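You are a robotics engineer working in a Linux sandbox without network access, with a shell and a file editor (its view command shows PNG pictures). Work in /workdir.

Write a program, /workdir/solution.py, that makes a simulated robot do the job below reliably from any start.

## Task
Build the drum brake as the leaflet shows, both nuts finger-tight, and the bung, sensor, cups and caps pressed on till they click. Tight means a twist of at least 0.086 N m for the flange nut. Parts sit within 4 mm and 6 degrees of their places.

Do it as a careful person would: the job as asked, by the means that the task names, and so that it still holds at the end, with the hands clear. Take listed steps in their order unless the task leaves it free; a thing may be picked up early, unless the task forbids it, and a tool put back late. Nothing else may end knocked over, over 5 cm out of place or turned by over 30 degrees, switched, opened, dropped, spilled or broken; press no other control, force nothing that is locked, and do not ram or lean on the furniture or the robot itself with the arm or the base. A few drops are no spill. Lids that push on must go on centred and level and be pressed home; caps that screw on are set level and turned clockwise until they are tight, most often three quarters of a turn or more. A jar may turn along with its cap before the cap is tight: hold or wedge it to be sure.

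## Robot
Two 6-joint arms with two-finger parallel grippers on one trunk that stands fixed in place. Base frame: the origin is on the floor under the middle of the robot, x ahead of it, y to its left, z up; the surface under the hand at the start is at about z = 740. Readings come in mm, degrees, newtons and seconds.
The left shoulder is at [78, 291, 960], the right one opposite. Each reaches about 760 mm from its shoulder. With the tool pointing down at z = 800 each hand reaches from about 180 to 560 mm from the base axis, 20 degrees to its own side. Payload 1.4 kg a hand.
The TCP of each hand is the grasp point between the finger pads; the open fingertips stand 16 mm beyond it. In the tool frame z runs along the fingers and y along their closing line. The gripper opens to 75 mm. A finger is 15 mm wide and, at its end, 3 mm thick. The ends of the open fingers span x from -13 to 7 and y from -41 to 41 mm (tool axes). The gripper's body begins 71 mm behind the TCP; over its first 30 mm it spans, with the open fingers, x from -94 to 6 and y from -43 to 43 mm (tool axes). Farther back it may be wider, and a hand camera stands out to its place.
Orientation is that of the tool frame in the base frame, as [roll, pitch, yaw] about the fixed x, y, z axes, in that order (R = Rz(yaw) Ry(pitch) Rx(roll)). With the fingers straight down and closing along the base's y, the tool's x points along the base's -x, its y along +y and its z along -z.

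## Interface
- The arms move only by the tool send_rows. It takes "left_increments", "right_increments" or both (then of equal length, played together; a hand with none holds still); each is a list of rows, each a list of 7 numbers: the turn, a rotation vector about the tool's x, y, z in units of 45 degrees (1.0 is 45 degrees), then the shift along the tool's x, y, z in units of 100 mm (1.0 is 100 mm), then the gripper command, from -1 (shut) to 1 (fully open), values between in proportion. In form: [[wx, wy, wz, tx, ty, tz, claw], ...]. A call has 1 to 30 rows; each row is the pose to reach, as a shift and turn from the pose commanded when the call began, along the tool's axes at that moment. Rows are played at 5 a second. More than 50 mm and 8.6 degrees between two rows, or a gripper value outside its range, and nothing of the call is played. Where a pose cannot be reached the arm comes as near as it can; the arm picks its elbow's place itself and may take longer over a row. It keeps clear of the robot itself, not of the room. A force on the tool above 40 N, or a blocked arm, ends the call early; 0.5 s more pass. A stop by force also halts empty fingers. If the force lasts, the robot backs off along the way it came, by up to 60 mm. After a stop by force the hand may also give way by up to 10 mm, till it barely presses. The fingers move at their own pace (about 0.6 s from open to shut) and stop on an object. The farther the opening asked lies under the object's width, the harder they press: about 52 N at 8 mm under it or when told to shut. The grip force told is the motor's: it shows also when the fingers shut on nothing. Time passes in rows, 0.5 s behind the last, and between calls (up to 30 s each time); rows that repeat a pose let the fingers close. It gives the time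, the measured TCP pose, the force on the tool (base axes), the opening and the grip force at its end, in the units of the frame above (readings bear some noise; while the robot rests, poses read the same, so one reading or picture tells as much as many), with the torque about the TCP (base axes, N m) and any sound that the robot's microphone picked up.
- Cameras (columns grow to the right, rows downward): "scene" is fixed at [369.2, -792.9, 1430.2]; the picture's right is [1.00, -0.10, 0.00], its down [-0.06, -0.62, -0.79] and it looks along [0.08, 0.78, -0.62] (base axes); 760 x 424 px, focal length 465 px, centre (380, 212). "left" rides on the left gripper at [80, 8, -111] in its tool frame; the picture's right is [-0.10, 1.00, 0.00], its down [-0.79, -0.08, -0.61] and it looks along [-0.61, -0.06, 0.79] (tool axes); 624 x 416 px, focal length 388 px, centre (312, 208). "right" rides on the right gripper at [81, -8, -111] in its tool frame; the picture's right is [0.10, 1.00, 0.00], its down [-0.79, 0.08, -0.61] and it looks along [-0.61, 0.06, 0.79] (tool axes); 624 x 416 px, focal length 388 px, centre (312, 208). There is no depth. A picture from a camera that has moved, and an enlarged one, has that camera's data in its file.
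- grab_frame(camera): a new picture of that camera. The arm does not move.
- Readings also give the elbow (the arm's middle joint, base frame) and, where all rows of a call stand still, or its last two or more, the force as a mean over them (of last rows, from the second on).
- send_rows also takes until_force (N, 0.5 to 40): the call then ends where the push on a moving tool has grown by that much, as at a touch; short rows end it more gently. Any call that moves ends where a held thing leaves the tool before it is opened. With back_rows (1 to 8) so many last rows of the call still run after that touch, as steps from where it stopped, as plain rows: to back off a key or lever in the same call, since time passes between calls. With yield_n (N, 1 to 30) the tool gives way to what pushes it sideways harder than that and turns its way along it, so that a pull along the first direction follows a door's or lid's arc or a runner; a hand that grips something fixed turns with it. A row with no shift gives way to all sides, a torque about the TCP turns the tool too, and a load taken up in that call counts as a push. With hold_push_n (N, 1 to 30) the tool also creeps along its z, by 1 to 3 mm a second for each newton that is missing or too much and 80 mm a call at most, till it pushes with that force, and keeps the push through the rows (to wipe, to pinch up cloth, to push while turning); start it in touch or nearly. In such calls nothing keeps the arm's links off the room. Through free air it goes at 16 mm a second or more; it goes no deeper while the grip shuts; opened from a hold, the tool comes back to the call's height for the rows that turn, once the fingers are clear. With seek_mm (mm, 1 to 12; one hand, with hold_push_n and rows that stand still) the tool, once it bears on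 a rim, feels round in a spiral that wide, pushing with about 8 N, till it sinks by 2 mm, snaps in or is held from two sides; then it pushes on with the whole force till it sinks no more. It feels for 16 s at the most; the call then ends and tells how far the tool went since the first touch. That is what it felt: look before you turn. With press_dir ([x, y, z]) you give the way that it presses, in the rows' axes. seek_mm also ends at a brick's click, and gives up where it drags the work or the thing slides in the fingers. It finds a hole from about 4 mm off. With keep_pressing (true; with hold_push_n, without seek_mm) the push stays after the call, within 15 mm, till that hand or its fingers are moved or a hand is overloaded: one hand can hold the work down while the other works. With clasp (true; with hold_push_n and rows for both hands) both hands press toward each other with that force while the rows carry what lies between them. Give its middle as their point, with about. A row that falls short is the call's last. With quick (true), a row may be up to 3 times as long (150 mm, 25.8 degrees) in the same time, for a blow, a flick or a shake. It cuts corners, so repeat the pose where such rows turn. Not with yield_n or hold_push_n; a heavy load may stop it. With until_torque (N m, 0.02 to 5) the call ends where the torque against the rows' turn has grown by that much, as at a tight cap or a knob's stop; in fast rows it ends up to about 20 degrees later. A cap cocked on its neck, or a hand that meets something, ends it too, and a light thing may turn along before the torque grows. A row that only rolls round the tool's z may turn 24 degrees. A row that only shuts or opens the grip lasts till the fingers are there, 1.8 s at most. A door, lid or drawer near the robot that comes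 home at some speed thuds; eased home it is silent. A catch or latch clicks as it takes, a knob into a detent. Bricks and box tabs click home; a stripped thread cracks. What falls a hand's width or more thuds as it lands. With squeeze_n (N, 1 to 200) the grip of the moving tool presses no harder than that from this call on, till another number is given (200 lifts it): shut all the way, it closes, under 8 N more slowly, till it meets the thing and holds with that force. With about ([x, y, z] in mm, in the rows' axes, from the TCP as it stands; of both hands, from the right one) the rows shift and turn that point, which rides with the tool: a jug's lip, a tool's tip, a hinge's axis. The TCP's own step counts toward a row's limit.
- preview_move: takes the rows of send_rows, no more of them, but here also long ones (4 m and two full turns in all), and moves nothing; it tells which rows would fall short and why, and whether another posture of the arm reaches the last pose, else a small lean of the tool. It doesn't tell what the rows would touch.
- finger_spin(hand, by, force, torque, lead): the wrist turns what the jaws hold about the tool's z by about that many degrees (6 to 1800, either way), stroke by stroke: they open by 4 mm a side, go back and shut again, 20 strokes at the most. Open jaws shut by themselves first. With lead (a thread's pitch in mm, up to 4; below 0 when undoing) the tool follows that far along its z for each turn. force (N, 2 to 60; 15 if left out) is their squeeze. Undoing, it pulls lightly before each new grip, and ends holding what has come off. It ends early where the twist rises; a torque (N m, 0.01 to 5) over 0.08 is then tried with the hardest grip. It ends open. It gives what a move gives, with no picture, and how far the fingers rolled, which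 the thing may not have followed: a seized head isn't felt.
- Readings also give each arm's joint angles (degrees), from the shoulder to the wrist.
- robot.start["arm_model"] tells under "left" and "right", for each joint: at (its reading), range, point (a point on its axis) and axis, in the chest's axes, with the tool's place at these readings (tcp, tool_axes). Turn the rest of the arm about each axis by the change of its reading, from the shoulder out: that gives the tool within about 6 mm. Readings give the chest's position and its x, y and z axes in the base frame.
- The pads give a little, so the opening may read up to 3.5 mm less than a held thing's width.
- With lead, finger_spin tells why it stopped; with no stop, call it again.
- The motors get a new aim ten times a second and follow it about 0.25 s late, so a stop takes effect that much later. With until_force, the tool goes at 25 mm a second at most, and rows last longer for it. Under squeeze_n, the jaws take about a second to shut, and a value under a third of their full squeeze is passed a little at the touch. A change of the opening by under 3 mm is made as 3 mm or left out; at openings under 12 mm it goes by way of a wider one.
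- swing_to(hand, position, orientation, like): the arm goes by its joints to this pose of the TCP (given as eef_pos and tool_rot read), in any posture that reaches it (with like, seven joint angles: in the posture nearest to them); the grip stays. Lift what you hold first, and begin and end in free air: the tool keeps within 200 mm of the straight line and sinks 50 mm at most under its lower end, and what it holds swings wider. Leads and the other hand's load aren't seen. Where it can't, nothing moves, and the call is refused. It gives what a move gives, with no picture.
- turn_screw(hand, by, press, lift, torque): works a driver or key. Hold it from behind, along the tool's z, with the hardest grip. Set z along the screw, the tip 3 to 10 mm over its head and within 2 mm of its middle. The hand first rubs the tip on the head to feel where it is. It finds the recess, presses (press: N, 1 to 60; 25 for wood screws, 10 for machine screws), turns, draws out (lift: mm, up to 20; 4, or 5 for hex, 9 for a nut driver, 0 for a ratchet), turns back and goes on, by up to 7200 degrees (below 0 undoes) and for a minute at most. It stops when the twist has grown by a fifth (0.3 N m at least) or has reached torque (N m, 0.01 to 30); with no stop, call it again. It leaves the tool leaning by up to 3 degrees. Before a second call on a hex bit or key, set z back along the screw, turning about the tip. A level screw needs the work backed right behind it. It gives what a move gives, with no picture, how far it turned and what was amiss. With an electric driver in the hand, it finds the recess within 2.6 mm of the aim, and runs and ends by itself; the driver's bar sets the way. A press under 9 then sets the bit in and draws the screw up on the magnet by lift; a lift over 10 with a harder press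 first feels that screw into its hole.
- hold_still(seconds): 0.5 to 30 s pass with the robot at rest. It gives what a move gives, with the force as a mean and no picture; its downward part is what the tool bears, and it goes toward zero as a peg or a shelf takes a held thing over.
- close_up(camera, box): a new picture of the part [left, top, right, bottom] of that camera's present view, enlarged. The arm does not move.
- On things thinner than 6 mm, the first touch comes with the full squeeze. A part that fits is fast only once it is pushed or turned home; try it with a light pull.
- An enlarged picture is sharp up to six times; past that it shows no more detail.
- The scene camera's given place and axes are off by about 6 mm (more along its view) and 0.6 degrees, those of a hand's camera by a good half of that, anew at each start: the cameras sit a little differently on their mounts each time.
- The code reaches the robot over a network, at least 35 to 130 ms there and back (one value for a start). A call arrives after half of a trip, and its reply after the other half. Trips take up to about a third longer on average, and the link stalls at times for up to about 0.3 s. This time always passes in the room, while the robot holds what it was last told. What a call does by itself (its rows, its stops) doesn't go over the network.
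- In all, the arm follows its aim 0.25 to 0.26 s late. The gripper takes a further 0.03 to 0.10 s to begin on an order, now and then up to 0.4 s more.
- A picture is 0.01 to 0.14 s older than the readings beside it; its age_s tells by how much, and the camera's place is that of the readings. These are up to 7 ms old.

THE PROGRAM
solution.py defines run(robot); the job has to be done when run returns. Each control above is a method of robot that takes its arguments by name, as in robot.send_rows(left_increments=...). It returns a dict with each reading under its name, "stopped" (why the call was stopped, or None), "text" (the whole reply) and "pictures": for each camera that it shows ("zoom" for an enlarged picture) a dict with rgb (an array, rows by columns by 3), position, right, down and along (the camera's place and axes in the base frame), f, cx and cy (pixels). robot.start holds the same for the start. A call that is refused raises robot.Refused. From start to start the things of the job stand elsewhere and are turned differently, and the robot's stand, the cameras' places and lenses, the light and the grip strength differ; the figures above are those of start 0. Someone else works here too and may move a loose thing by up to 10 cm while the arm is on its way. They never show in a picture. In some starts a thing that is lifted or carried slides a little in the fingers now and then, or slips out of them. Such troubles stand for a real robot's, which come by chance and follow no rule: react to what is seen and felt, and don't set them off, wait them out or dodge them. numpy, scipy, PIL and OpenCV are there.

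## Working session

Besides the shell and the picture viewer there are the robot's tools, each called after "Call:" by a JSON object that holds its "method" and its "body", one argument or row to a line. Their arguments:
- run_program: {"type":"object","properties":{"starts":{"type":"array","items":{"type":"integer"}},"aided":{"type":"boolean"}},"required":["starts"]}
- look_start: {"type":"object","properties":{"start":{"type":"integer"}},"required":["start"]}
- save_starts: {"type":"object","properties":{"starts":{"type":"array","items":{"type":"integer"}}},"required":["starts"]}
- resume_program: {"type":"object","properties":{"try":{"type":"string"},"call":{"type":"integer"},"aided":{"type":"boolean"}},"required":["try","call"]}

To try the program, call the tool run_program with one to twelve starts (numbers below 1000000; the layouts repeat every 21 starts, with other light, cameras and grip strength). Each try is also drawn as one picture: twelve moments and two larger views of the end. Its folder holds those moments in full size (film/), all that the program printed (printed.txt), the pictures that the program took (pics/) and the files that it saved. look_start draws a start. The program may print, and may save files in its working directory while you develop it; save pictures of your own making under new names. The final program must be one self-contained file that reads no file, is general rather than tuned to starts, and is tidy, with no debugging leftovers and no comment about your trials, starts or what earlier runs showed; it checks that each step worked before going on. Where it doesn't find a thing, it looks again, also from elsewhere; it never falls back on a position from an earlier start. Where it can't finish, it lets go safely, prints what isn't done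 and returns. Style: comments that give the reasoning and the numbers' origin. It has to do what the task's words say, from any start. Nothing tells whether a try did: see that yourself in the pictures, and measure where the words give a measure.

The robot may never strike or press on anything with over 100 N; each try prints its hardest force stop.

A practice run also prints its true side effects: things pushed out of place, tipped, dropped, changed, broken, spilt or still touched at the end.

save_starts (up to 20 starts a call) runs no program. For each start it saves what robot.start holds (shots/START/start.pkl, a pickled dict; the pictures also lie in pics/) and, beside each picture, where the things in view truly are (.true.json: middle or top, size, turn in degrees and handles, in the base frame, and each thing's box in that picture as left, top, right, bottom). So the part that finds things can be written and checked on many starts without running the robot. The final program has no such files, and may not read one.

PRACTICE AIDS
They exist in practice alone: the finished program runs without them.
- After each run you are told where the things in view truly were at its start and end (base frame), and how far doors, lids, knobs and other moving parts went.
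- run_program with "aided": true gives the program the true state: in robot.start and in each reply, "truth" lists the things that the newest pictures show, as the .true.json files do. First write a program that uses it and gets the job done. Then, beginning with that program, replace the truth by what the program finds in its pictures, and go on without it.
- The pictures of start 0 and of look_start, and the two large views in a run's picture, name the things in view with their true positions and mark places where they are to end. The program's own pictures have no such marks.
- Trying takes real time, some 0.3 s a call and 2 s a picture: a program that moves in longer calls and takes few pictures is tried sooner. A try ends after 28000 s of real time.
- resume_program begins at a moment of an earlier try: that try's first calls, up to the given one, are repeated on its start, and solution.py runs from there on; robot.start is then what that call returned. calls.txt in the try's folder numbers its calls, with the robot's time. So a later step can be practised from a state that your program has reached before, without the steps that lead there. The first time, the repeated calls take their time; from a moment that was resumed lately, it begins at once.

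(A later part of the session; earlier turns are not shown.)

```bash
cd /workdir/dev; cat src/40_arm.py
```

```text
# ---------------------------------------------------------------- what is believed, and how surely

class Belief:
    """One Kalman filter for the errors of both arms and of all things, which keep their estimates themselves."""

    def __init__(self):
        self.cov, self.members = np.zeros((0, 0)), []

    def join(self, member, cov):
        """Takes a member in and tells its rows."""
        self.members.append(member)
        self.cov = block_diag(self.cov, cov)
        return slice(len(self.cov) - len(cov), len(self.cov))

    def widen(self, rows, slope):
        """A slope by some rows as one by all of them."""
        full = np.zeros((len(slope), len(self.cov)))
        full[:, rows] = slope
        return full

    def learn(self, slope, step, before, after):
        """Passes on that a quantity with this slope has moved by a step, and its covariance from before to after."""
        gain = np.linalg.solve(before, slope @ self.cov).T
        for member in self.members:
            member.correct(gain[member.rows] @ step)
        self.cov -= gain @ (before - after) @ gain.T
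        self.cov = (self.cov + self.cov.T) / 2

    def tie(self, rows, slope, noise):
        """From now on these rows' error is what the slope makes of the present errors, plus noise."""
        self.cov[rows] = slope @ self.cov
        self.cov[:, rows] = self.cov @ slope.T
        self.cov[rows, rows] += noise


# ---------------------------------------------------------------- the arms
# The links' sizes come from robot.start["arm_model"] and from readings at many poses. Each arm turns about an upright
# axis; shoulder, elbow and wrist pitch work in that plane; then the wrist leans sideways and rolls.

AXES = dict(left=np.array([60.0, 300.0, 960.0]), right=np.array([60.0, -300.0, 960.0]))
UPPER_ARM, FOREARM, WRIST_LINK, SHOULDER_OUT = 264.0, 252.3, 74.0, 20.0
WRIST_TO_TOOL = turn(y=180) @ shift(44.3, 0, 166.3)
STRAIGHT = UPPER_ARM + FOREARM
STRETCH = 511.0          # from shoulder to wrist; a straighter elbow no longer follows well
# The wrist's pitch reads wrong by degrees, yet a hand that hangs straight down is about where it reads. So for each
# degree the wrist leads its reading by what that degree would cost such a hand.
LEAD = np.radians([WRIST_LINK + 166.3, 0, -44.3])
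ROW_SHIFT, ROW_TURN = 42.0, 7.5   # a little under what one row may do
# The first joint's link trails its motor by this much, as pictures of the plate showed, and the others' by less.
BACKLASH = np.array([0.14, 0.04, 0.0, 0.0, 0.0, 0.0])
TOUCH = 9.0              # N; friction and the heaviest part's weight show as up to 7
PULL = 20.0              # N; what doesn't come along with this much is stuck


class Mishap(Exception):
    """Something went wrong with a part, which has to be found and taken anew."""


def stance_of(side, pose):
    """A tool pose as the arm's azimuth, its wrist's distance out from and up from the shoulder, tilt, lean and roll."""
    wrist = pose @ inv(WRIST_TO_TOOL)
    x, y, z = wrist[:3, 3] - AXES[side]
    azimuth = np.degrees(np.arctan2(y, x))
    rot = turn(z=-azimuth) @ wrist
    tilt = -np.arctan2(rot[0, 2], rot[2, 2])
    return np.array([azimuth, np.hypot(x, y) - SHOULDER_OUT - WRIST_LINK * np.sin(tilt), z + WRIST_LINK * np.cos(tilt),
                     *np.degrees([tilt, np.arcsin(-rot[1, 2]), np.arctan2(rot[1, 0], rot[1, 1])])])


def pose_of(side, stance):
    azimuth, out, up, tilt, sideways, roll = stance
    return (shift(*AXES[side]) @ turn(z=azimuth) @ shift(SHOULDER_OUT + out, 0, up) @ turn(y=-tilt)
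            @ shift(z=-WRIST_LINK) @ turn(x=sideways) @ turn(z=roll) @ WRIST_TO_TOOL)


def joints_of(stance):
    azimuth, out, up, tilt, sideways, roll = stance
    bend = np.arccos(np.clip((out ** 2 + up ** 2 - UPPER_ARM ** 2 - FOREARM ** 2) / (2 * UPPER_ARM * FOREARM), -1, 0.9995))
    shoulder = np.arctan2(out, up) - np.arctan2(FOREARM * np.sin(bend), UPPER_ARM + FOREARM * np.cos(bend))
    shoulder, bend = np.degrees([shoulder, bend])
    return np.array([azimuth, shoulder, bend, 180 - tilt - shoulder - bend, sideways, roll])


def stance_at(joints):
    azimuth, shoulder, bend, pitch, sideways, roll = joints
    angles, links = np.radians([shoulder, shoulder + bend]), np.array([UPPER_ARM, FOREARM])
    return np.array([azimuth, links @ np.sin(angles), links @ np.cos(angles), 180 - shoulder - bend - pitch, sideways, roll])


def lengthened(stance, more):
    return np.r_[stance[0], stance[1:3] * (1 + more / norm(stance[1:3])), stance[3:]]


def lead_along(stance, offset):
    """The part of the wrist's lead that lies along the arm. A stretched elbow doesn't give all of it: pictures of the
    plate show the hand falling short by its square over four times the length that the arm has to spare."""
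    return abs(offset[3] * (LEAD[::2] * (np.cos(np.radians(stance[0])), 1)) @ unit(stance[1:3]))


def between(first, last, step=ROW_SHIFT):
    """Poses along the straight way from one pose to another."""
    way, spin = last[:3, 3] - first[:3, 3], to_twist(inv(first) @ last)[3:]
    count = int(max(norm(way) / step, norm(spin) / ROW_TURN)) + 1
    return [shift(*way * share) @ first @ turn(*spin * share) for share in np.arange(1, count + 1) / count]


class Arm:
    """One arm. Its true joints are the readings plus slowly changing offsets plus the play of the moment."""

    def __init__(self, robot, side, belief):
        self.robot, self.side, self.belief = robot, side, belief
        self.offset, self.play, self.bend = np.zeros(6), np.zeros(6), np.eye(4)
        # The task tells of 2 to 6 degrees at the hand; pictures of the plate put nearly all of it in the wrist.
        self.rows = belief.join(self, block_diag(spread(0.6, 0.5, 0.6, 3.5, 2, 3), spread(0.1, *[0.05] * 5),
                                                 spread(2, 1.5, 5, 0.3, 0.6, 0.3)))
        self.read(robot.start)
        self.command, self.claw, self.sounds = self.reading, 1.0, ""
        self.load, self.gripped = None, 0.0   # the thing in the fingers, and their opening when they took it
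        data = robot.start["pictures"][side]
        camera = shift(*data["position"])
        camera[:3, :3] = Rotation.from_matrix(np.c_[data["right"], data["down"], data["along"]]).as_matrix()
        self.mount = inv(self.reading) @ camera
        self.calibrate(Picture(data, None))

    def correct(self, change):
        self.offset, self.play = self.offset + change[:6], self.play + change[6:12]
        self.bend = self.bend @ from_twist(change[12:])

    def read(self, reply):
        self.reading = shift(*reply[self.side + "_eef_pos"])
        self.reading[:3, :3] = Rotation.from_euler("xyz", reply[self.side + "_tool_rot"], degrees=True).as_matrix()
        self.joints = joints_of(stance_of(self.side, self.reading))
        self.width, self.force = reply[self.side + "_width"], np.array(reply[self.side + "_force"])
        self.twist = -self.reading[:3, 2] @ reply[self.side + "_ft_torque"]   # against a clockwise roll

    def follow(self, reply):
        """Takes a reply's readings in. Whatever has moved is less sure than before."""
        before, was, force = self.joints, self.reading, self.force
        self.read(reply)
        self.sounds += str(reply.get("heard") or "")
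        moved, far = self.joints - before, norm(self.reading[:3, 3] - was[:3, 3])
        far += 3 * norm(to_twist(inv(was) @ self.reading)[3:])
        kept = np.exp(-far / np.array([6, 6, 6, 30, 30, 6]))
        self.play = np.clip(self.play * np.where(BACKLASH > 0, 1, kept) - moved * (BACKLASH > 0),
                            -np.maximum(BACKLASH, np.abs(self.play)), np.maximum(BACKLASH, np.abs(self.play)))
        # A push bends the joints, by about 0.2 mm at the tool for each newton.
        bent = spread(0.01, 0.02, 0.03, 0.04, 0.02, 0) * max(norm(self.force - force) - 2, 0) ** 2
        noise = block_diag(spread(0.03, 0.05, 0.05, 0.1, 0.1, 0.1) * far / 200,
                           spread(0.05, 0.03, 0.04, 0.08, 0.08, 0.1) * (1 - kept ** 2) + bent, np.zeros((6, 6)))
        self.belief.tie(self.rows, self.belief.widen(self.rows, np.diag(np.r_[[1] * 6, kept, [1] * 6])), noise)

    def excess(self, stance):
        """How much longer a stance is than this arm should stretch: with less to spare, the hand would hardly follow."""
        return norm(stance[1:3]) - min(STRETCH, STRAIGHT - 0.8 * lead_along(stance, self.offset))

    def in_reach(self, stance, more=0.0):
        longest = norm(stance[1:3]) - self.excess(stance) + more
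        return np.r_[stance[0], min(stance[1], np.sqrt(max(longest ** 2 - stance[2] ** 2, 0))), stance[2:]]

    def tool_with(self, offset, play):
        stance = stance_at(self.joints + offset + play)
        loss = lead_along(stance, offset) ** 2 / (4 * max(STRAIGHT - norm(stance[1:3]), 3))
        return shift(*LEAD * offset[3]) @ pose_of(self.side, lengthened(stance, -loss)) @ self.bend

    @property
    def tool(self):
        """The tool's true pose, as far as it is known."""
        return self.tool_with(self.offset, self.play)

    @property
    def camera(self):
        return self.tool @ self.mount

    def short_of(self, goal):
        return norm((goal - self.tool)[:3, 3])

    def slope(self):
        """How the tool's true pose changes with the filter's errors."""
        back = inv(self.tool)
        by_joint = [to_twist(back @ self.tool_with(self.offset + step[:6], self.play + step[6:])) for step in 0.01 * np.eye(12)]
        return self.belief.widen(self.rows, np.c_[np.transpose(by_joint) / 0.01, np.eye(6)])

    def stance_for(self, goal):
        """The stance that will be read when the tool truly is at the goal; longer than the arm if that is too far."""
        stance = stance_of(self.side, shift(*-LEAD * self.offset[3]) @ goal @ inv(self.bend))
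        lead = lead_along(stance, self.offset)
        spare = max(STRAIGHT - norm(stance[1:3]), 1.1 * lead)
        stance = lengthened(stance, (spare - np.sqrt(spare ** 2 - lead ** 2)) / 2)
        joints = joints_of(stance)
        return stance + stance_at(joints - self.offset) - stance_at(joints)

    def strain(self, goal, short=0, over=0):
        """How awkward a true pose is for the arm: small in the middle of its ranges, infinite beyond them, unless it
        may fall so far short, or turn so far into the wrist's margins."""
        stance = self.stance_for(goal)
        _, _, bend, pitch, sideways, roll = joints_of(stance)
        excess = self.excess(stance)
        # The wrist pitches to 88 degrees from a line that is 14 degrees off the forearm's, and rolls to 118.
        if excess > short or bend > 140 or max(abs(pitch - 14) - 82, abs(sideways) - 70, abs(roll) - 112) > over:
            return np.inf
        return np.square([max(excess + 41, 0) / 25, max(excess + 13, 0) / 6, roll / 90, sideways / 40]).sum()

    def act(self, aim, **arguments):
        """Has the robot play rows. Tells why it stopped, if it didn't get to its aim."""
        try:
            reply = self.robot.send_rows(**arguments)
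        except self.robot.Refused as refusal:
            raise Mishap(f"a move was refused: {refusal}") from None
        self.follow(reply)
        stopped = reply["stopped"] or ("out of reach" if "out of reach" in reply["text"] else None)
        self.command = self.reading if stopped else aim
        if self.load and self.width < 0.5 * self.gripped:
            self.load = None
            raise Mishap("it has slipped out of the fingers")
        return stopped

    def send(self, commands, **options):
        """Plays commanded poses, with more rows between them where one wouldn't do."""
        if not options.get("quick"):
            commands = [pose for first, last in zip([self.command] + commands, commands) for pose in between(first, last)]
        # The motors swing past their aim for half a second after a brisk step, and the readings with them.
        before, last = (joints_of(stance_of(self.side, pose)) for pose in ([self.command] + commands)[-2:])
        commands = commands + commands[-1:] * int(np.digitize(np.abs(last - before).max(), (0.01, 0.7, 1.5)))
        for first in range(0, len(commands), 30):
            some = commands[first:first + 30]
            steps = [to_twist(inv(self.command) @ pose) for pose in some]
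            options[self.side + "_increments"] = [[*map(float, np.r_[step[3:] / 45, step[:3] / 100, self.claw])] for step in steps]
            stopped = self.act(some[-1], **options)
            if stopped:
                return stopped
        return None

    def set_width(self, width):
        """Sets the opening that goes with the next rows."""
        self.claw = float(np.clip(width / 37.5 - 1, -1, 1))

    def open_to(self, width):
        self.set_width(width)
        self.send([self.command])

    def aim_for(self, goal):
        """The command for a true pose, as a step from the present one, so that the present sag is made up for."""
        way = joints_of(self.stance_for(goal)) - self.joints - self.play
        slack = (BACKLASH * np.sign(way) + self.play) * np.minimum(np.abs(way) / 0.05, 1) * (BACKLASH > 0)
        wanted = pose_of(self.side, stance_at(self.joints + way + slack))
        aim = shift(*(wanted[:3, 3] - self.reading[:3, 3])) @ self.command
        aim[:3, :3] = wanted[:3, :3] @ self.reading[:3, :3].T @ self.command[:3, :3]
        return pose_of(self.side, self.in_reach(stance_of(self.side, aim), 2))

    def steady(self, goal, within, point=(0, 0, 0)):
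        """The same goal for a point of the tool, without turning if it is only by so little: the wrist sticks most."""
        if norm(to_twist(inv(self.tool) @ goal)[3:]) > within:
            return goal
        return shift(*apply(goal, point) - apply(self.tool, point)) @ self.tool

    def glide(self, goal, step=ROW_SHIFT, **options):
        """Goes straight to a true pose."""
        return self.send(between(self.command, self.aim_for(goal), step), **options)

    def settle(self, goal, across=1.0, up=1.0):
        """Nudges the tool to a true pose. The joints stick and slip, so that full steps would only swing round it."""
        for share in (0.8, 0.6, 0.6, 0.5, 0.5):
            miss, spin = (goal - self.tool)[:3, 3], to_twist(inv(self.tool) @ goal)[3:]
            if norm(miss[:2]) < across and abs(miss[2]) < up and norm(spin) < 1.5 or norm(self.force) > TOUCH:
                break
            self.glide(shift(*share * miss) @ self.tool @ turn(*share * spin * (norm(spin) > 1.5)))

    def wriggle(self, goal, radius, rows, twist=0.0, about=None):
        """Goes to a true pose in dying circles, which free the joints of their friction and let a bevel find its way."""
        first, last = self.command, self.aim_for(goal)
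        pivot = last[:3, 3] if about is None else last[:3, 3] + about - goal[:3, 3]
        commands = []
        for row in range(1, rows + 1):
            size, angle = min(2 * (1 - row / rows), 1), 2.2 * row
            drop = (first[2, 3] - last[2, 3]) * max(1 - 1.5 * row / rows, 0)
            commands.append(shift(*pivot + (size * radius * np.cos(angle), size * radius * np.sin(angle), drop))
                            @ turn(z=size * twist * np.sin(1.5 * row)) @ shift(*-pivot) @ last)
        return self.send(commands)

    def press(self, most=37.0):
        """Presses down till a click is heard, then eases off. The robot stops at 40 N; push fits take up to 30."""
        start = self.command
        while "snap" not in self.sounds and self.force[2] < most and start[2, 3] - self.command[2, 3] < 50:
            # The soft arm also pushes sideways, which would jam the part: give way to that.
            step = np.r_[0.2 * self.force[:2], -np.clip(0.5 * (most - self.force[2]), 2, 7)]
            if self.send(between(self.command, shift(*step) @ self.command, 2.5)):
                break
        self.ease(start)
        return "snap" in self.sounds

    def ease(self, above=None):
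        """Takes the push off the tool, on the way back to a command from before the push."""
        above = self.command if above is None else above
        for _ in range(5):
            if abs(self.force[2]) < 3.5:
                break
            aim = above.copy()
            aim[2, 3] = self.command[2, 3] + 0.75 * self.force[2]
            self.send(between(self.command, aim, 6))

    def travel(self, goal):
        """Goes to a true pose over the plate's pins, and higher if something is in the way. Tells whether it got there."""
        if norm(to_twist(inv(self.command) @ self.reading)[3:]) > 2:   # the robot has changed its aim by itself
            self.command = self.reading
        for clear in (FLOOR + 55, FLOOR + 85):
            if not self.send(self.way_over(goal, clear)) or self.short_of(goal) < 15:
                return True
        return False

    def way_over(self, goal, clear):
        """Commands that go up, over and down, with the hand and its load above the given height on the way over."""
        body = np.r_[hand_shape(75).corners, apply(self.load.pose, self.load.kind.shape.corners) if self.load else np.zeros((0, 3))]

        def raised(stance):
            lift = max(clear - apply(pose_of(self.side, stance), body)[:, 2].min(), 0)
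            return self.in_reach(stance + (0, 0, lift, 0, 0, 0))

        def drawn_in(stance):
            return stance - (0, max(norm(pose_of(self.side, stance)[:2, 3] - AXES[self.side][:2]) - 550, 0), 0, 0, 0, 0)

        first, last = stance_of(self.side, self.command), self.in_reach(self.stance_for(goal))
        corners = [raised(first), raised(last)]
        # The leaflet stands behind the plate: a wide swing keeps well inside of it.
        if abs(first[0] - last[0]) > 8:
            corners[1:1] = [drawn_in(stance) for stance in corners]
        way = [raised(a + (b - a) * share) for a, b in zip(corners, corners[1:])
               for share in np.linspace(0, 1, 2 + int(np.abs((b - a) / (3, 36, 36, 5, 6, 6)).max()))]
        # Repeated poses keep the arm, which follows a quarter of a second late, from cutting the two corners.
        return [pose_of(self.side, stance) for stance in way[:1] + way + way[-1:] + [last]]

    def picture(self, box=None):
        reply = (self.robot.grab_frame(camera=self.side) if box is None
                 else self.robot.close_up(camera=self.side, box=[float(edge) for edge in box]))
        return Picture(next(iter(reply["pictures"].values())), self.white)

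    def picture_of(self, points):
        """A picture that is enlarged round these points, but not beyond the detail that the shapes are true to."""
        pixels, size = self.lens.project(apply(inv(self.camera), points)), self.lens.size
        low, high = np.clip(pixels.min(0) - 20, 0, size), np.clip(pixels.max(0) + 20, 0, size)
        half = size / 2 * max(((high - low) / size).max(), 0.4)
        middle = np.clip((low + high) / 2, half, size - half)
        return self.picture([*middle - half, *middle + half] if half[0] < 0.4 * size[0] else None)

    def hand(self):
        """The hand as its camera sees it."""
        return hand_shape(round(self.width, 1)).at(inv(self.mount))

    def calibrate(self, picture):
        """Finds the camera's true place from the open fingers, and its colour cast from the table."""
        colours = picture.rgb[picture.covered(self.hand()) == 0]
        bright = colours.sum(1, dtype=int)
        self.white = picture.white = np.median(colours[bright > 0.8 * np.percentile(bright, 90)], 0)
        self.lens = picture
        cov = carry(self.mount) @ spread(3, 3, 3, 0.35, 0.35, 0.35) @ carry(self.mount).T
        fit = fit_shape(picture, hand_shape(round(self.width, 1)), inv(self.mount), cov)
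        if fit and fit.quality > 0.5:
            self.mount = inv(fit.pose)
```

```bash
cd /workdir/dev; cat src/50_scene.py src/55_find.py
```

```text
# ---------------------------------------------------------------- the things on the table

NEAR_EDGE = 270.0   # the table begins a little beyond this x
LEAFLET = 145.0     # the leaflet's foot is at least this far behind the plate's middle
FOUND = 0.4         # a poorer fit tells nothing; most true ones have a quality of 0.6 to 0.8
SEEN = 0.5          # the least quality that proves a thing to be there
# What may have happened, each as the quality under which it is tried, and the sigmas of a thing's shift and turn.
SLID = ((0.75, (2, 2, 2, 4, 4, 4)), (0.58, (5, 5, 5, 12, 12, 12)))   # in the fingers, or as it was let go
NUDGED = ((0.7, (8, 8, 0.3, 0.2, 0.2, 10)),)                         # over the table
WRIST_PLAY = spread(0.1, 0.2, 0.3, 1.3, 0.7, 0.3)   # by joint: a hand that hangs in balance tips through 2 degrees of play


class Thing:
    """One thing. Its pose is in the base frame, or in the tool's frame while a hand holds it."""

    def __init__(self, belief, kind):
        self.belief, self.kind, self.pose = belief, kind, np.eye(4)
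        self.holder = self.seat = None
        self.fast = False   # it has clicked, or is tight
        self.rows = belief.join(self, np.eye(6))

    def spread(self, *sigmas):
        """The covariance of its error, for sigmas along and about the axes that its pose is given in."""
        rot = block_diag(self.pose[:3, :3], self.pose[:3, :3])
        return rot.T @ spread(*sigmas) @ rot

    def restart(self, pose, *sigmas):
        """Forgets what was known."""
        self.pose = pose
        self.belief.tie(self.rows, np.zeros((6, len(self.belief.cov))), self.spread(*sigmas))

    def correct(self, change):
        self.pose = self.pose @ from_twist(change)

    @property
    def place(self):
        return self.holder.tool @ self.pose if self.holder else self.pose

    @property
    def middle(self):
        return apply(self.place, self.kind.middle)

    @property
    def corners(self):
        return apply(self.place, self.kind.shape.corners)

    def slope(self):
        """How its place changes with the filter's errors."""
        own = self.belief.widen(self.rows, np.eye(6))
        return own + carry(inv(self.pose)) @ self.holder.slope() if self.holder else own

    def doubt(self, *sigmas):
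        """Allows for its having moved."""
        self.belief.cov[self.rows, self.rows] += self.spread(*sigmas)


@dataclass
class Wish:
    """A way in which a part may lie."""
    kind: Kind
    rest: np.ndarray
    ground: str
    rough: bool = False   # it may lean on something, or lie a little higher


@dataclass
class Sighting:
    kind: Kind
    place: np.ndarray
    score: float
    view: int             # tells the pictures apart
    rough: bool = False

    @property
    def middle(self):
        return apply(self.place, self.kind.middle)


def wishes(kind, fallen):
    """The ways in which a kind of part is laid out, or may come to rest after a fall: anywhere, also on its own pin."""
    levels = dict(table=TABLE, tray=RAILS, dark=FLOOR, web=FLOOR + 18)
    laid = [Wish(kind, kind.rest(levels[ground], y=tip), ground) for ground in ["tray" if kind.in_tray else "table"]
            for tip in ((0, 90) if kind is SENSOR else (0,))]
    if not fallen:
        return laid
    tips = [(0, angle) for angle in range(0, kind.rolls + 1, 30)]
    if kind.size > 20:
        tips += [(12, 0), (-12, 0), (0, 12), (0, -12)]
    return (laid + [Wish(kind, kind.rest(height, *tip), ground, True) for ground, height in levels.items() for tip in tips
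                    if kind.in_tray or ground != "tray"]
            + [Wish(kind, shift(z=FLOOR + kind.seats[0][2] + lift), "web", True) for lift in (0, kind.travel / 2, kind.travel)])


class Scene:
    """Finds the things and keeps track of them."""

    def __init__(self, robot):
        self.belief, self.things, self.plate, self.views = Belief(), [], None, 0
        self.arms = [Arm(robot, side, self.belief) for side in AXES]
        self.arm = self.arms[1]   # the one at work
        self.failures = []        # poses of the tool that didn't work out

    def add(self, kind, pose, *sigmas):
        self.things.append(Thing(self.belief, kind))
        self.things[-1].restart(pose, *sigmas)
        return self.things[-1]

    def around(self, arm, middle, size, *but):
        """All that may hide, or lie behind, something at this place, in the camera's frame."""
        back, shape = inv(arm.camera), arm.hand()
        aim = apply(back, middle)
        for thing in self.things:
            other = apply(back, thing.middle)
            reach = size / norm(aim) + thing.kind.size / norm(other)
            if thing not in but and norm(unit(other) - unit(aim)) < 1.2 * reach:
                shape += thing.kind.shape.plain().at(back @ thing.place)
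        return shape

    def measure(self, arm, picture, thing, maybe=()):
        """Fits a thing to a picture and, if it is there, learns from that. Tells the fit's quality.

        Maybe it has moved: that is believed only if it makes for a better fit. Where the fixed plate seems to have
        moved, the arm's wrist has."""
        pose, size = inv(arm.camera) @ thing.place, norm(thing.kind.shape.corners - thing.kind.middle).mean()
        slope = thing.slope() - carry(inv(thing.place) @ arm.tool) @ arm.slope()
        # The model and the picture's blur put an outline off by a little, which tells most on the distance.
        ray = pose[:3, 3] @ pose[:3, :3]
        blurred = 0.06 + 0.2 * norm(ray) / picture.focal
        noise = spread(*[0.08] * 3, *[0.1 + np.degrees(blurred / size)] * 3)
        noise[:3, :3] += np.outer(ray, ray) * (blurred / size) ** 2
        before = slope @ self.belief.cov @ slope.T + noise
        others = self.around(arm, thing.middle, 1.3 * size, thing)
        fit = fit_shape(picture, thing.kind.shape, pose, before, others)
        rows, doubts = thing.rows, [(under, thing.spread(*sigmas)) for under, sigmas in maybe]
        if thing is self.plate:
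            rows, doubts = slice(arm.rows.start + 6, arm.rows.start + 12), [(0.6, WRIST_PLAY)]
        for under, doubt in doubts:
            if fit and fit.quality < under:
                wider = before + slope[:, rows] @ doubt @ slope[:, rows].T
                moved = fit_shape(picture, thing.kind.shape, pose, wider, others)
                if moved and moved.quality > max(fit.quality + 0.07, SEEN) and moved.length > 0.7 * fit.length:
                    self.belief.cov[rows, rows] += doubt
                    fit, before = moved, wider
        if fit and fit.quality > FOUND:
            self.belief.learn(slope, to_twist(inv(pose) @ fit.pose), before, np.linalg.inv(np.linalg.inv(before) + fit.information))
        return fit.quality if fit else 0.0

    def look(self, arm, things, points=None, maybe=()):
        """Measures things in one picture, which is enlarged round the points, if there are any. Tells how well the last
        thing fits, which is the one that may have moved."""
        picture = arm.picture() if points is None else arm.picture_of(points)
        for thing in things[:-1]:
            self.measure(arm, picture, thing)
        return self.measure(arm, picture, things[-1], maybe)

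    def viewpoint(self, arm, point, distance, tilt=-15, sideways=0, roll=0, beyond=0.3):
        """A pose from which the camera sees a point just beyond the fingertips, as steeply as the arm can."""
        ahead = apply(arm.mount, distance * unit(np.array([0, -beyond, 1])))
        x, y, _ = point - AXES[arm.side]
        for tilt in range(tilt, 56, 5):
            goal = (shift(*point) @ turn(z=np.degrees(np.arctan2(y, x))) @ turn(y=-tilt) @ turn(x=sideways)
                    @ turn(z=roll) @ turn(y=180) @ shift(*-ahead))
            if arm.strain(goal) < 3:
                return goal
        return None

    def park(self, arm):
        """Draws an arm back to its own side, clear of the other one and of the table."""
        x, y, _ = AXES[arm.side]
        arm.travel(shift(x + 230, 1.25 * y, TABLE + 190) @ turn(z=0.06 * y) @ turn(y=180))

    def use(self, arm):
        """Only one arm works at a time."""
        if arm is not self.arm:
            self.park(self.arm)
        self.arm = arm

    def on_plate(self, point):
        return norm((point - self.plate.pose[:3, 3])[:2]) < 113 and point[2] > FLOOR

    def find_plate(self, arm, picture):
        """Looks for the round plate, then for its turn. It stands level at a known height."""
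        hidden = picture.covered(arm.hand())
        wanted = (hidden == 0) & (self.on_table(arm, picture)[..., 0] > NEAR_EDGE)
        for place in propose(picture, arm.camera, DISH, shift(z=FLOOR), "table", wanted, hidden, 1):
            fits = [fit_shape(picture, PLATE.shape, inv(arm.camera) @ shift(*place[:3, 3]) @ turn(z=yaw),
                              spread(4, 4, 8, 2.5, 2.5, 8), arm.hand()) for yaw in range(0, 360, 20)]
            fit = max(filter(None, fits), key=lambda fit: fit.quality, default=None)
            if fit and fit.quality > 0.45:
                place = arm.camera @ fit.pose
                self.plate = self.add(PLATE, shift(*place[:2, 3], FLOOR) @ turn(z=heading(place)), 20, 20, 0.3, 0.05, 0.05, 4)

    def on_table(self, arm, picture):
        """Where each pixel's ray meets the table; nowhere, if it is too flat."""
        rays = unit(picture.rays(np.dstack(np.meshgrid(*map(np.arange, picture.size))))) @ arm.camera[:3, :3].T
        return np.where(rays[..., 2:] < -0.45, arm.camera[:3, 3] + rays * (TABLE - arm.camera[2, 3]) / rays[..., 2:], -np.inf)

    def search(self, arm, picture, kinds, fallen, near=None):
        """Sightings of these kinds in a picture, or only near a point."""
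        camera, sightings = arm.camera, []
        hidden = cv2.dilate(picture.covered(arm.hand()), np.ones((5, 5), np.uint8))
        points, plate = self.on_table(arm, picture), picture.covered(PLATE.shape.at(inv(camera) @ self.plate.pose)) > 0
        table = (points[..., 0] > NEAR_EDGE) & ~plate
        # The leaflet stands behind the plate and shows all parts, but none in strong colours at its true size.
        behind = (points[..., 0] > self.plate.pose[0, 3] + LEAFLET) & (np.abs(points[..., 1] - self.plate.pose[1, 3]) < 330)
        if near is not None:
            pixels = np.dstack(np.meshgrid(*map(np.arange, picture.size)))
            close = norm(pixels - picture.project(apply(inv(camera), near))) < (kinds[0].size + 5) * picture.focal / norm(near - camera[:3, 3])
            plate, table = plate & close, table & close
        for wish in [wish for kind in kinds for wish in wishes(kind, fallen)]:
            kind, ground = wish.kind, wish.ground
            wanted = plate if ground in ("dark", "web") else table & ~behind if kind.paint in ("metal", "grey", "brown") else table
            cov = spread(2, 2, 2, 8, 8, 8) if wish.rough else spread(1, 1, 1.5, 0.7, 0.7, 1.5)
            most = len(kind.seats) + (len(kind.spots) == 1) + (kind.paint == "metal")
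            for place in [place for spot in kind.spots for place in
                          propose(picture, camera, kind, wish.rest, ground, wanted & (hidden == 0), hidden, most, spot)]:
                others = self.around(arm, apply(place, kind.middle), kind.size, *[one for one in self.things if one.kind.seats])
                fit = fit_shape(picture, kind.shape, inv(camera) @ place, cov, others, ground)
                if fit:
                    found = camera @ fit.pose
                    sightings.append(Sighting(kind, found if wish.rough else levelled(found, wish.rest),
                                              judge(picture, wish, fit.pose, others, hidden), self.views, wish.rough))
        self.views += 1
        return sightings


def judge(picture, wish, pose, others, hidden):
    """The score of a sighting. A scrap of an outline tells little, and bare metal has next to nothing but its outline."""
    edges = Edges(picture, wish.kind.shape, pose, others, 200, wish.ground)
    pixels = picture.project(apply(pose, wish.kind.shape.cloud[::3]))
    share = (picture.holds(pixels) & (sample(hidden, pixels[None])[0] == 0)).mean()
    if len(edges) < 12 or wish.kind.paint == "metal" and share * edges.alignment() < 0.4:
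        return 0.0
    return edges.agreement(picture, pose[None], 1.0, 200)[0] * min(share / 0.6, 1) - 0.05 * wish.rough


def levelled(pose, rest):
    """The pose that is nearest to this one among those that rest like the other."""
    return shift(*pose[:2, 3]) @ turn(z=heading(pose @ inv(rest))) @ shift(*-rest[:2, 3]) @ rest


# ---------------------------------------------------------------- searching

SURE = 0.68   # no false sighting scores this high
LIKELY = 0.6  # a sighting that scores less gets a picture of its own
# Points on the table to look at, as x and the distance from the middle line. The pictures overlap by a part's size.
NEAR_VIEWS = ((380, 40), (320, 250), (335, 400), (430, 250), (515, 250), (600, 250))
FAR_VIEWS = ((470, 430), (600, 430), (690, 250), (330, 100), (340, 500), (690, 430), (650, 0))
COUNTS = {kind: len(kind.seats) or 1 for kind in STEPS + [TRAY]}


def missing(found):
    """The kinds of which there are more than these things or sightings."""
    return [kind for kind, count in COUNTS.items() if sum(one.kind is kind for one in found) < count]


def choose(sightings, things=()):
    """The best sightings that get in the way neither of each other nor of known things, as far as their kinds are missing."""
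    def worth(one):
        """A true thing shows at the same place from elsewhere, too."""
        again = [other.score for other in sightings
                 if other.kind is one.kind and other.view != one.view and norm(other.middle - one.middle) < 12]
        return one.score + 0.15 * max(again, default=0)

    def rivals(one, other):
        """Parts are laid out apart, but one that has fallen may lie on another."""
        alike, apart = one.kind.paint == other.kind.paint, norm(other.middle - one.middle)
        if TRAY in (one.kind, other.kind) or not alike and (one.rough or one.kind.in_tray != other.kind.in_tray):
            return False
        return apart < (50 if alike and min(one.kind.size, other.kind.size) > 60 else 12 if other.view == one.view else 20)

    def in_turn(ranked):
        chosen = [Sighting(thing.kind, thing.pose, 1, -1) for thing in things if thing.kind in COUNTS]
        for one in ranked:
            if one.kind in missing(chosen) and not any(rivals(one, other) for other in chosen):
                chosen.append(one)
        return [one for one in chosen if one.view >= 0]

    ranked = sorted((one for one in sightings if one.score > 0.35), key=worth, reverse=True)
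    best = in_turn(ranked)
    # Each shoe is nearly the other one turned round, so they are also tried the other way round.
    swapped = [in_turn([other for other in ranked if other.kind is not one.kind or not rivals(one, other)])
               for one in best if one.kind in (LEADING, TRAILING)]
    return max([best] + swapped, key=lambda chosen: sum(map(worth, chosen)))


class Finder:
    """Takes the hand cameras round to find things."""

    def __init__(self, scene):
        self.scene = scene
        self.mirages = []   # the kinds and places of things that weren't there on a closer look
        self.clues = {}     # by kind, where one went missing and whether it may have fallen

    def views(self, points):
        middle = self.scene.plate.pose[1, 3] / 2
        return [(arm, np.array([x, middle + np.copysign(y, AXES[arm.side][1]), TABLE]))
                for arm in self.scene.arms[::-1] for x, y in points]

    def nearest(self, point):
        """The arm for a look at a point; rather the one that is at work."""
        return min(self.scene.arms, key=lambda arm: norm((point - AXES[arm.side])[:2]) - 60 * (arm is self.scene.arm))

    def face(self, arm, *view):
        """Brings an arm's camera to a viewpoint, if it can."""
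        goal = self.scene.viewpoint(arm, *view)
        if goal is None:
            return False
        self.scene.use(arm)
        return arm.travel(goal)

    def find_plate(self):
        """Finds the plate, which stands ahead of the robot. Seen from three sides, it also tells each arm's errors."""
        scene, ahead = self.scene, [(520, 20), (460, 200), (460, -160), (620, 20), (420, 20)]
        for x, y in ahead:
            arm = scene.arms[y < 0]
            if not scene.plate and self.face(arm, np.array([x, y, FLOOR]), 330, 0, 0, 0, 0.17):
                picture = arm.picture()
                scene.find_plate(arm, picture)
        if not scene.plate:
            raise Mishap("the backing plate is nowhere to be seen")
        scene.measure(scene.arm, picture, scene.plate)
        views = [(arm, distance, tilt, side * sideways, side * roll) for arm, side in zip(scene.arms, (1, -1))
                 for distance, tilt, sideways, roll in ((330, 0, 0, 0), (270, -10, 0, 50), (270, 15, 15, -40))]
        for arm, *view in views[1:]:
            if self.face(arm, scene.plate.pose[:3, 3], *view, 0.17):
                scene.look(arm, [scene.plate])

    def sight(self, arm, point, kinds, fallen=False):
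        """Sightings of these kinds round a point. What is small and faint is looked for in enlarged pictures."""
        scene = self.scene
        if not kinds or not self.face(arm, point, 290):
            return []
        picture = arm.picture()
        scene.measure(arm, picture, scene.plate)
        found = scene.search(arm, picture, [kind for kind in kinds if kind not in (NUT, CUP)], fallen)
        faint = [kind for kind in kinds if kind in (NUT, GREEN, CUP)]
        for box in ([0, 0, 330, 220], [294, 0, 624, 220]) if faint else ():
            found += scene.search(arm, arm.picture(box), faint, fallen)
        for one in found:
            one.score -= 0.2 * sum(kind is one.kind and norm(middle - one.middle) < 15 for kind, middle in self.mirages)
        if fallen:   # only a closer look tells which way up it lies
            found = [close for one in choose(found, scene.things) for close in
                     scene.search(arm, arm.picture_of(apply(one.place, one.kind.shape.corners)), [one.kind], True, one.middle)]
        return found

    def take(self, one):
        return self.scene.add(one.kind, one.place, *((4, 4, 4, 8, 8, 8) if one.rough else (4, 4, 0.3, 0.2, 0.2, 3)))

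    def survey(self):
        """Looks the table over till all is surely found, and takes the likeliest sightings for true."""
        sightings, seen_again = [], []

        def unsure():
            return missing([one for one in choose(sightings) if one.score > SURE])

        for view in self.views(NEAR_VIEWS):
            sightings += self.sight(*view, unsure())
        for one in sorted(choose(sightings), key=lambda one: -one.middle[1]):
            if one.score < LIKELY and all(norm(one.middle - point) > 60 for point in seen_again):
                seen_again.append(one.middle)
                sightings += self.sight(self.nearest(one.middle), one.middle, unsure())
        for one in choose(sightings):
            self.take(one)

    def confirm(self, thing, maybe):
        """Measures a thing from two sides, and gives it up unless it fits."""
        arm = self.nearest(thing.middle)
        qualities = [self.scene.look(arm, [self.scene.plate, thing], thing.corners, maybe)
                     for sideways in (-15, 15) if self.face(arm, thing.middle, 250, 10, sideways)]
        if qualities and np.mean(qualities) > SEEN:
            return True
        self.mirages.append((thing.kind, thing.middle))
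        self.scene.things.remove(thing)
        return False

    def lose(self, thing, fallen):
        """Gives up where a thing was believed to be. If it lay in the tray, it may have gone with the tray."""
        self.clues[thing.kind] = thing.middle, fallen
        with_tray = thing.kind.in_tray and not fallen
        self.scene.things = [one for one in self.scene.things if one is not thing and not
                             (with_tray and not one.seat and (one.kind.in_tray or one.kind is TRAY))]

    def look_for(self, kind):
        """Searches round the point where a part went missing, then all over the table. Tells whether it found one."""
        scene = self.scene
        point, fell = self.clues.pop(kind, (np.array([400, 0, TABLE]), False))
        arm, point = self.nearest(point), np.r_[point[:2], TABLE]
        near = [(arm, point + step * unit((point - AXES[arm.side]) * (1, 1, 0))) for step in (-20, -85, 45)]
        far = sorted(self.views(NEAR_VIEWS + FAR_VIEWS), key=lambda view: (view[0] is not arm, norm(view[1] - point)))
        for views, fallen in product((near, far), sorted({fell, True})):
            for view in views:
                found = choose(self.sight(*view, [kind] if fallen else missing(scene.things), fallen), scene.things)
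                if kind in [one.kind for one in found if self.confirm(self.take(one), SLID if one.rough else NUDGED)]:
                    return True
        return False
```

```bash
cd /workdir/dev; cat src/60_plan.py
```

```text
# ---------------------------------------------------------------- choosing a grasp

# The fingertips touch things 2 mm sooner than their pictures suggest.
FEELER = FINGER_RINGS + (FINGER_RINGS[..., 2:] > 0) * 2.0 * UP
FINGER_SIDE = np.r_[FEELER[:, 0], FEELER[::-1, 3]] * (1, 0, 1)
# The gripper's body and the camera on its bracket, as the scene camera shows them, with a little to spare.
HAND_BOXES = [np.array([(x, y, z) for x in xs for y in (-half, half) for z in zs], float)
              for xs, half, zs in (((-98, 12), 69, (-94, -53)), ((-48, 102), 24, (-144, -106)), ((-85, 0), 45, (-240, -90)))]
SIGHT = unit(np.array([-80.0, 0, 127]))   # from the camera to the fingertips
DETOUR = 1.5                              # the cost of putting a thing down on its way


@lru_cache(maxsize=None)
def hand_pieces(shut, opened):
    """Convex hulls round the half of the hand at y > 0, while it opens from one width to another."""
    fingers = [np.concatenate([FEELER[some].reshape(-1, 3) + (0, width / 2, 0) for width in (shut, opened)])
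               for some in (slice(3, 6), slice(2, 4), slice(0, 3))]
    return [(points, np.unique(ConvexHull(points).equations.round(6), axis=0)) for points in fingers + HAND_BOXES]


def clearance(tool, points, shut, opened):
    """The gap between the hand and the table or the points. Heights are known best, so 2 mm less of it will do there."""
    points = apply(inv(tool), points - 2 * UP)
    points[:, 1] = np.abs(points[:, 1])
    gap = 6.0
    for corners, planes in hand_pieces(shut, opened):
        near = points[((points > corners.min(0) - gap) & (points < corners.max(0) + gap)).all(1)]
        lowest = apply(tool, np.r_[corners, corners * (1, -1, 1)])[:, 2].min()
        gap = min(gap, lowest - TABLE + 2, (near @ planes[:, :3].T + planes[:, 3]).max(1).min(initial=gap))
    return gap


@dataclass
class Grasp:
    grip: Grip
    tool: np.ndarray   # in the part's frame
    cost: float

    @property
    def opening(self):
        return min(max(self.grip.width + 8, 14), 75)   # under 12 mm, the fingers would go by way of a wider opening


@lru_cache(maxsize=None)
def grasps_of(kind, tipped):
    """Each grip from both sides, with the tool tilted about the closing line: so the arm reaches much farther. A part
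    that is tipped over may also be taken from its side or its underside."""
    grasps = []
    for grip in kind.grips:
        ways = [(swing, 0) for swing in grip.swings]
        if tipped:
            ways = [(swing, 0) for swing in range(-180, 180, 15)] if len(ways) > 1 else [(0, tip) for tip in (0, 90, 180, 270)]
        for tilt in (*range(-44, 61, 4), 50, 54):   # at about 54, the camera meets the table
            tilted = turn(y=180 - tilt)
            a = apply(tilted, FINGER_SIDE)
            b, height = np.roll(a, -1, 0), a[:, 2].min() + grip.sink
            cut = (a[:, 2] > height) != (b[:, 2] > height)
            ends = a[cut, 0] + (height - a[cut, 2]) / (b - a)[cut, 2] * (b - a)[cut, 0]
            middle = np.clip(ends.mean(), a[a[:, 2].argmin(), 0] - 5, a[a[:, 2].argmin(), 0] + 5)
            # A tilted finger may also stop short of the part's middle, to stay clear of what is behind it.
            for side, (swing, tip), short in product((0, 180) if kind.symmetry == 1 else (0,), ways, (0, 4) if tilt > 30 else (0,)):
                point = grip.point + (kind.middle[2] - grip.point[2]) * (1 - np.cos(np.radians(tip))) * UP
                tool = shift(*point) @ turn(z=grip.yaw + side) @ turn(swing, tip) @ shift(-middle - short, 0, -height) @ tilted
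                grasps.append(Grasp(grip, tool, grip.cost + (tilt / 35) ** 2 + min(abs(swing) / 20, 1.5) ** 2 + short / 2))
    return grasps


@dataclass
class Plan:
    cost: float
    arm: Arm
    grasp: Grasp
    start: np.ndarray
    goal: np.ndarray
    first: np.ndarray   # the turns of the part's frame that the grasp goes with, where it lies and where it is to go
    last: np.ndarray
    way_in: np.ndarray  # level steps that take the hand, and then the part, round the plate's rim
    way_out: np.ndarray
    openings: tuple = ()   # of the fingers, at both ends


class Site:
    """One end of a part's way, with what is near it. A fine one needs a steep view and an arm that follows well."""

    def __init__(self, scene, thing, place, fine):
        self.place, self.kind, self.fine, self.failures = place, thing.kind, fine, scene.failures
        middle = apply(place, thing.kind.middle)
        points = np.concatenate([apply(other.place, other.kind.shape.cloud) for other in scene.things if other is not thing])
        self.points = points[norm(points[:, :2] - middle[:2]) < 150 + thing.kind.size]
        self.own = apply(place, thing.kind.shape.cloud)
        self.ways_in = self.ways_out = [np.zeros(3)]
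        if self.own[:, 2].min() < RAILS - 3:
            self.ways_in = np.outer((0, 8, 16, 28, 45), unit((middle - scene.plate.pose[:3, 3]) * (1, 1, 0)))
            self.ways_out = [way for way in self.ways_in if norm((self.own + way - scene.plate.pose[:3, 3])[:, :2]).min() > 116]

    def options(self, arm, grasp):
        """The turns under which the arm can take this grasp here, the easiest first: (strain, turn)."""
        found = []
        for turned in self.kind.turns():
            tool = self.place @ turned @ grasp.tool
            # A round part that lies on its side is taken with the closing line about level.
            if self.kind.symmetry or abs(self.place[2, 2]) > 0.9 or abs(tool[2, 1]) < 0.14:
                flat = max(np.degrees(np.arccos(-tool[2, :3] @ SIGHT)) - 45, 0) / 10
                failed = sum(norm(to_twist(inv(failure) @ tool) / (80, 80, 80, 20, 20, 20)) < 1 for failure in self.failures)
                found.append(((arm.strain(tool) + flat ** 2 if self.fine else arm.strain(tool, 9) / 2) + 2 * failed, turned))
        return sorted((one for one in found if one[0] < np.inf), key=lambda one: one[0])

    def best(self, options, grasp, bound):
        """The cheapest of these options that leaves room for the hand: (cost, turn, way in, way out)."""
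        def price(gap):
            return max(4.5 - gap, 0) ** 2 / 4 if gap > 1.5 else np.inf

        def easiest(tool, ways, shut, opened, past_it):
            best, there = (np.inf, None), clearance(tool, self.points, shut, opened)
            for way in ways:
                if norm(way) / 40 + price(there) >= best[0]:
                    break
                steps = [shift(*way * share + lift * UP) @ tool for share, lift in ((0.5, 0), (1, 1), (1, 10), (1, 22), (1, 36))]
                gap = min(there, *(clearance(step, self.points, shut, opened) for step in steps))
                if past_it and way.any():
                    gap = min(gap, *(clearance(step, self.own, opened, opened + 0.1) for step in steps))
                best = min(best, (norm(way) / 40 + price(gap), way), key=lambda one: one[0])
            return best

        best, width, opening = (bound, None, None, None), grasp.grip.width, grasp.opening
        for strain, turned in options:
            tool = self.place @ turned @ grasp.tool
            if (strain < best[0] and strain + 2 * price(clearance(tool, self.points, width + 2, opening)) < best[0]
                    and clearance(tool, self.own, opening, opening + 0.1) > 2):
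                cost_in, way_in = easiest(tool, self.ways_in, width + 2, opening, True)
                cost_out, way_out = (easiest(tool, self.ways_out, width, width + 2, False) if len(self.ways_in) > 1
                                     else (cost_in, way_in))
                if strain + cost_in + cost_out < best[0]:
                    best = strain + cost_in + cost_out, turned, way_in, way_out
        return best

    def opening(self, grasp, turned, way):
        """The widest opening that there is room for: the soft arm strays by up to 6 mm on its way down and up."""
        tool, openings = self.place @ turned @ grasp.tool, [min(grasp.opening + more, 75) for more in (12, 8, 4, 0)]
        steps = [tool] + [shift(*way + lift * UP) @ tool for lift in (1, 10, 22, 36)]
        gaps = [min(clearance(step, self.points, grasp.grip.width + 2, opening) for step in steps) for opening in openings]
        return next(opening for opening, gap in zip(openings, gaps) if gap > min(gaps[-1], 5) - 0.3)


def plan_move(scene, thing, first, last, fine, bound=np.inf):
    """The best plan to take a thing from one place to another with one grasp; None if there is none under the bound."""
    sites, tries = [Site(scene, thing, first, False), Site(scene, thing, last, fine)], []
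    for arm in scene.arms:
        for grasp in grasps_of(thing.kind, lean(first) > 20):
            puts = grasp.cost < bound and sites[1].options(arm, grasp)
            picks = puts and grasp.cost + puts[0][0] < bound and sites[0].options(arm, grasp)
            if picks:
                tries.append((grasp.cost + picks[0][0] + puts[0][0], arm, grasp, picks, puts))
    best = None
    for least, arm, grasp, picks, puts in sorted(tries, key=lambda one: one[0]):
        if least >= bound:
            break
        put = sites[1].best(puts, grasp, bound - grasp.cost - picks[0][0])
        pick = put if put[1] is None else sites[0].best(picks, grasp, bound - grasp.cost - put[0])
        if pick[1] is not None:
            bound = grasp.cost + pick[0] + put[0]
            best = Plan(bound, arm, grasp, first, last, pick[1], put[1], pick[2], pick[3])
    if best:
        best.openings = sites[0].opening(best.grasp, best.first, best.way_in), sites[1].opening(best.grasp, best.last, 0)
    return best


def free_places(scene, thing, tip=0):
    """Poses for a thing on the table in front of the plate, where both arms get at it: the roomiest for each heading."""
    kind = thing.kind
    others = KDTree(np.concatenate([apply(other.place, other.kind.shape.cloud[::5])[:, :2]
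                                    for other in scene.things if other is not thing]))
    for yaw in range(0, 360, 45) if tip else (0, 45, -45, 90, -90) if kind.size > 20 else (0,):
        places = []
        for x, y in product(range(320, 441, 20), range(-160, 221, 20)):
            place = shift(x, y) @ turn(z=yaw) @ shift(*-apply(turn(y=tip), kind.middle)[:2]) @ kind.rest(TABLE, y=tip)
            own = apply(place, kind.shape.corners)[:, :2]
            room = others.query(np.r_[own, [(x, y)]])[0].min()
            if room > 15 and own[:, 0].min() > NEAR_EDGE + 30:
                places.append((min(room, 45) - abs(y) / 10 - abs(x - 370) / 10, place))
        if places:
            yield max(places, key=lambda one: one[0])[1]


def plan_step(scene, thing, seat):
    """The plan for a thing's next move: to its seat, or to a place from which it gets there much better."""
    best = plan_move(scene, thing, thing.pose, seat, True)
    bound = best.cost if best else np.inf
    # The cover is too flat, and the strut too uneven, to be taken well from the bare table.
    for place in free_places(scene, thing) if bound > DETOUR + 1 and not (best and thing.kind in (COVER, STRUT)) else ():
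        second = plan_move(scene, thing, place, seat, True, bound - DETOUR)
        first = second and plan_move(scene, thing, thing.pose, place, False, 4 * (bound - DETOUR - second.cost))
        if first:
            best, bound = first, DETOUR + second.cost + first.cost / 4
            best.cost = bound
    return best


def plan_retreat(scene, thing, plan):
    """The plan to put a held thing down again: where it came from, unless that was on the plate."""
    ways = [(place, turned) for place in (free_places(scene, thing) if scene.on_plate(apply(plan.start, thing.kind.middle)) else ())
            for _, turned in Site(scene, thing, place, False).options(plan.arm, plan.grasp)]
    goal, last = ways[0] if ways else (shift(*plan.way_out) @ plan.start, plan.first)
    return replace(plan, goal=goal, last=last, openings=(plan.grasp.opening,) * 2)


def plan_way_out(scene, thing):
    """A move for a thing that can't be brought nearer to its seat as it is: onto its side, from where it can be stood
    up, or else a move of a neighbour out of the hand's way. Tells the plan and what it moves."""
    def cheapest(thing, first, places):
        return min(filter(None, (plan_move(scene, thing, first, place, False) for place in places)),
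                   key=lambda plan: plan.cost, default=None)

    if lean(thing.pose) > 20:
        routes = [(cheapest(thing, thing.pose, [place]), cheapest(thing, place, free_places(scene, thing)))
                  for place in free_places(scene, thing, 90)]
        routes = [route for route in routes if all(route)]
        if routes:
            return min(routes, key=lambda route: route[0].cost + route[1].cost)[0], thing
    for other in sorted(scene.things, key=lambda other: norm(other.middle - thing.middle) - other.kind.size):
        near = norm(other.middle - thing.middle) < other.kind.size + thing.kind.size + 60
        plan = near and other is not thing and other.kind.seats and not other.seat and cheapest(other, other.pose, free_places(scene, other))
        if plan:
            return plan, other
    return None, thing
```

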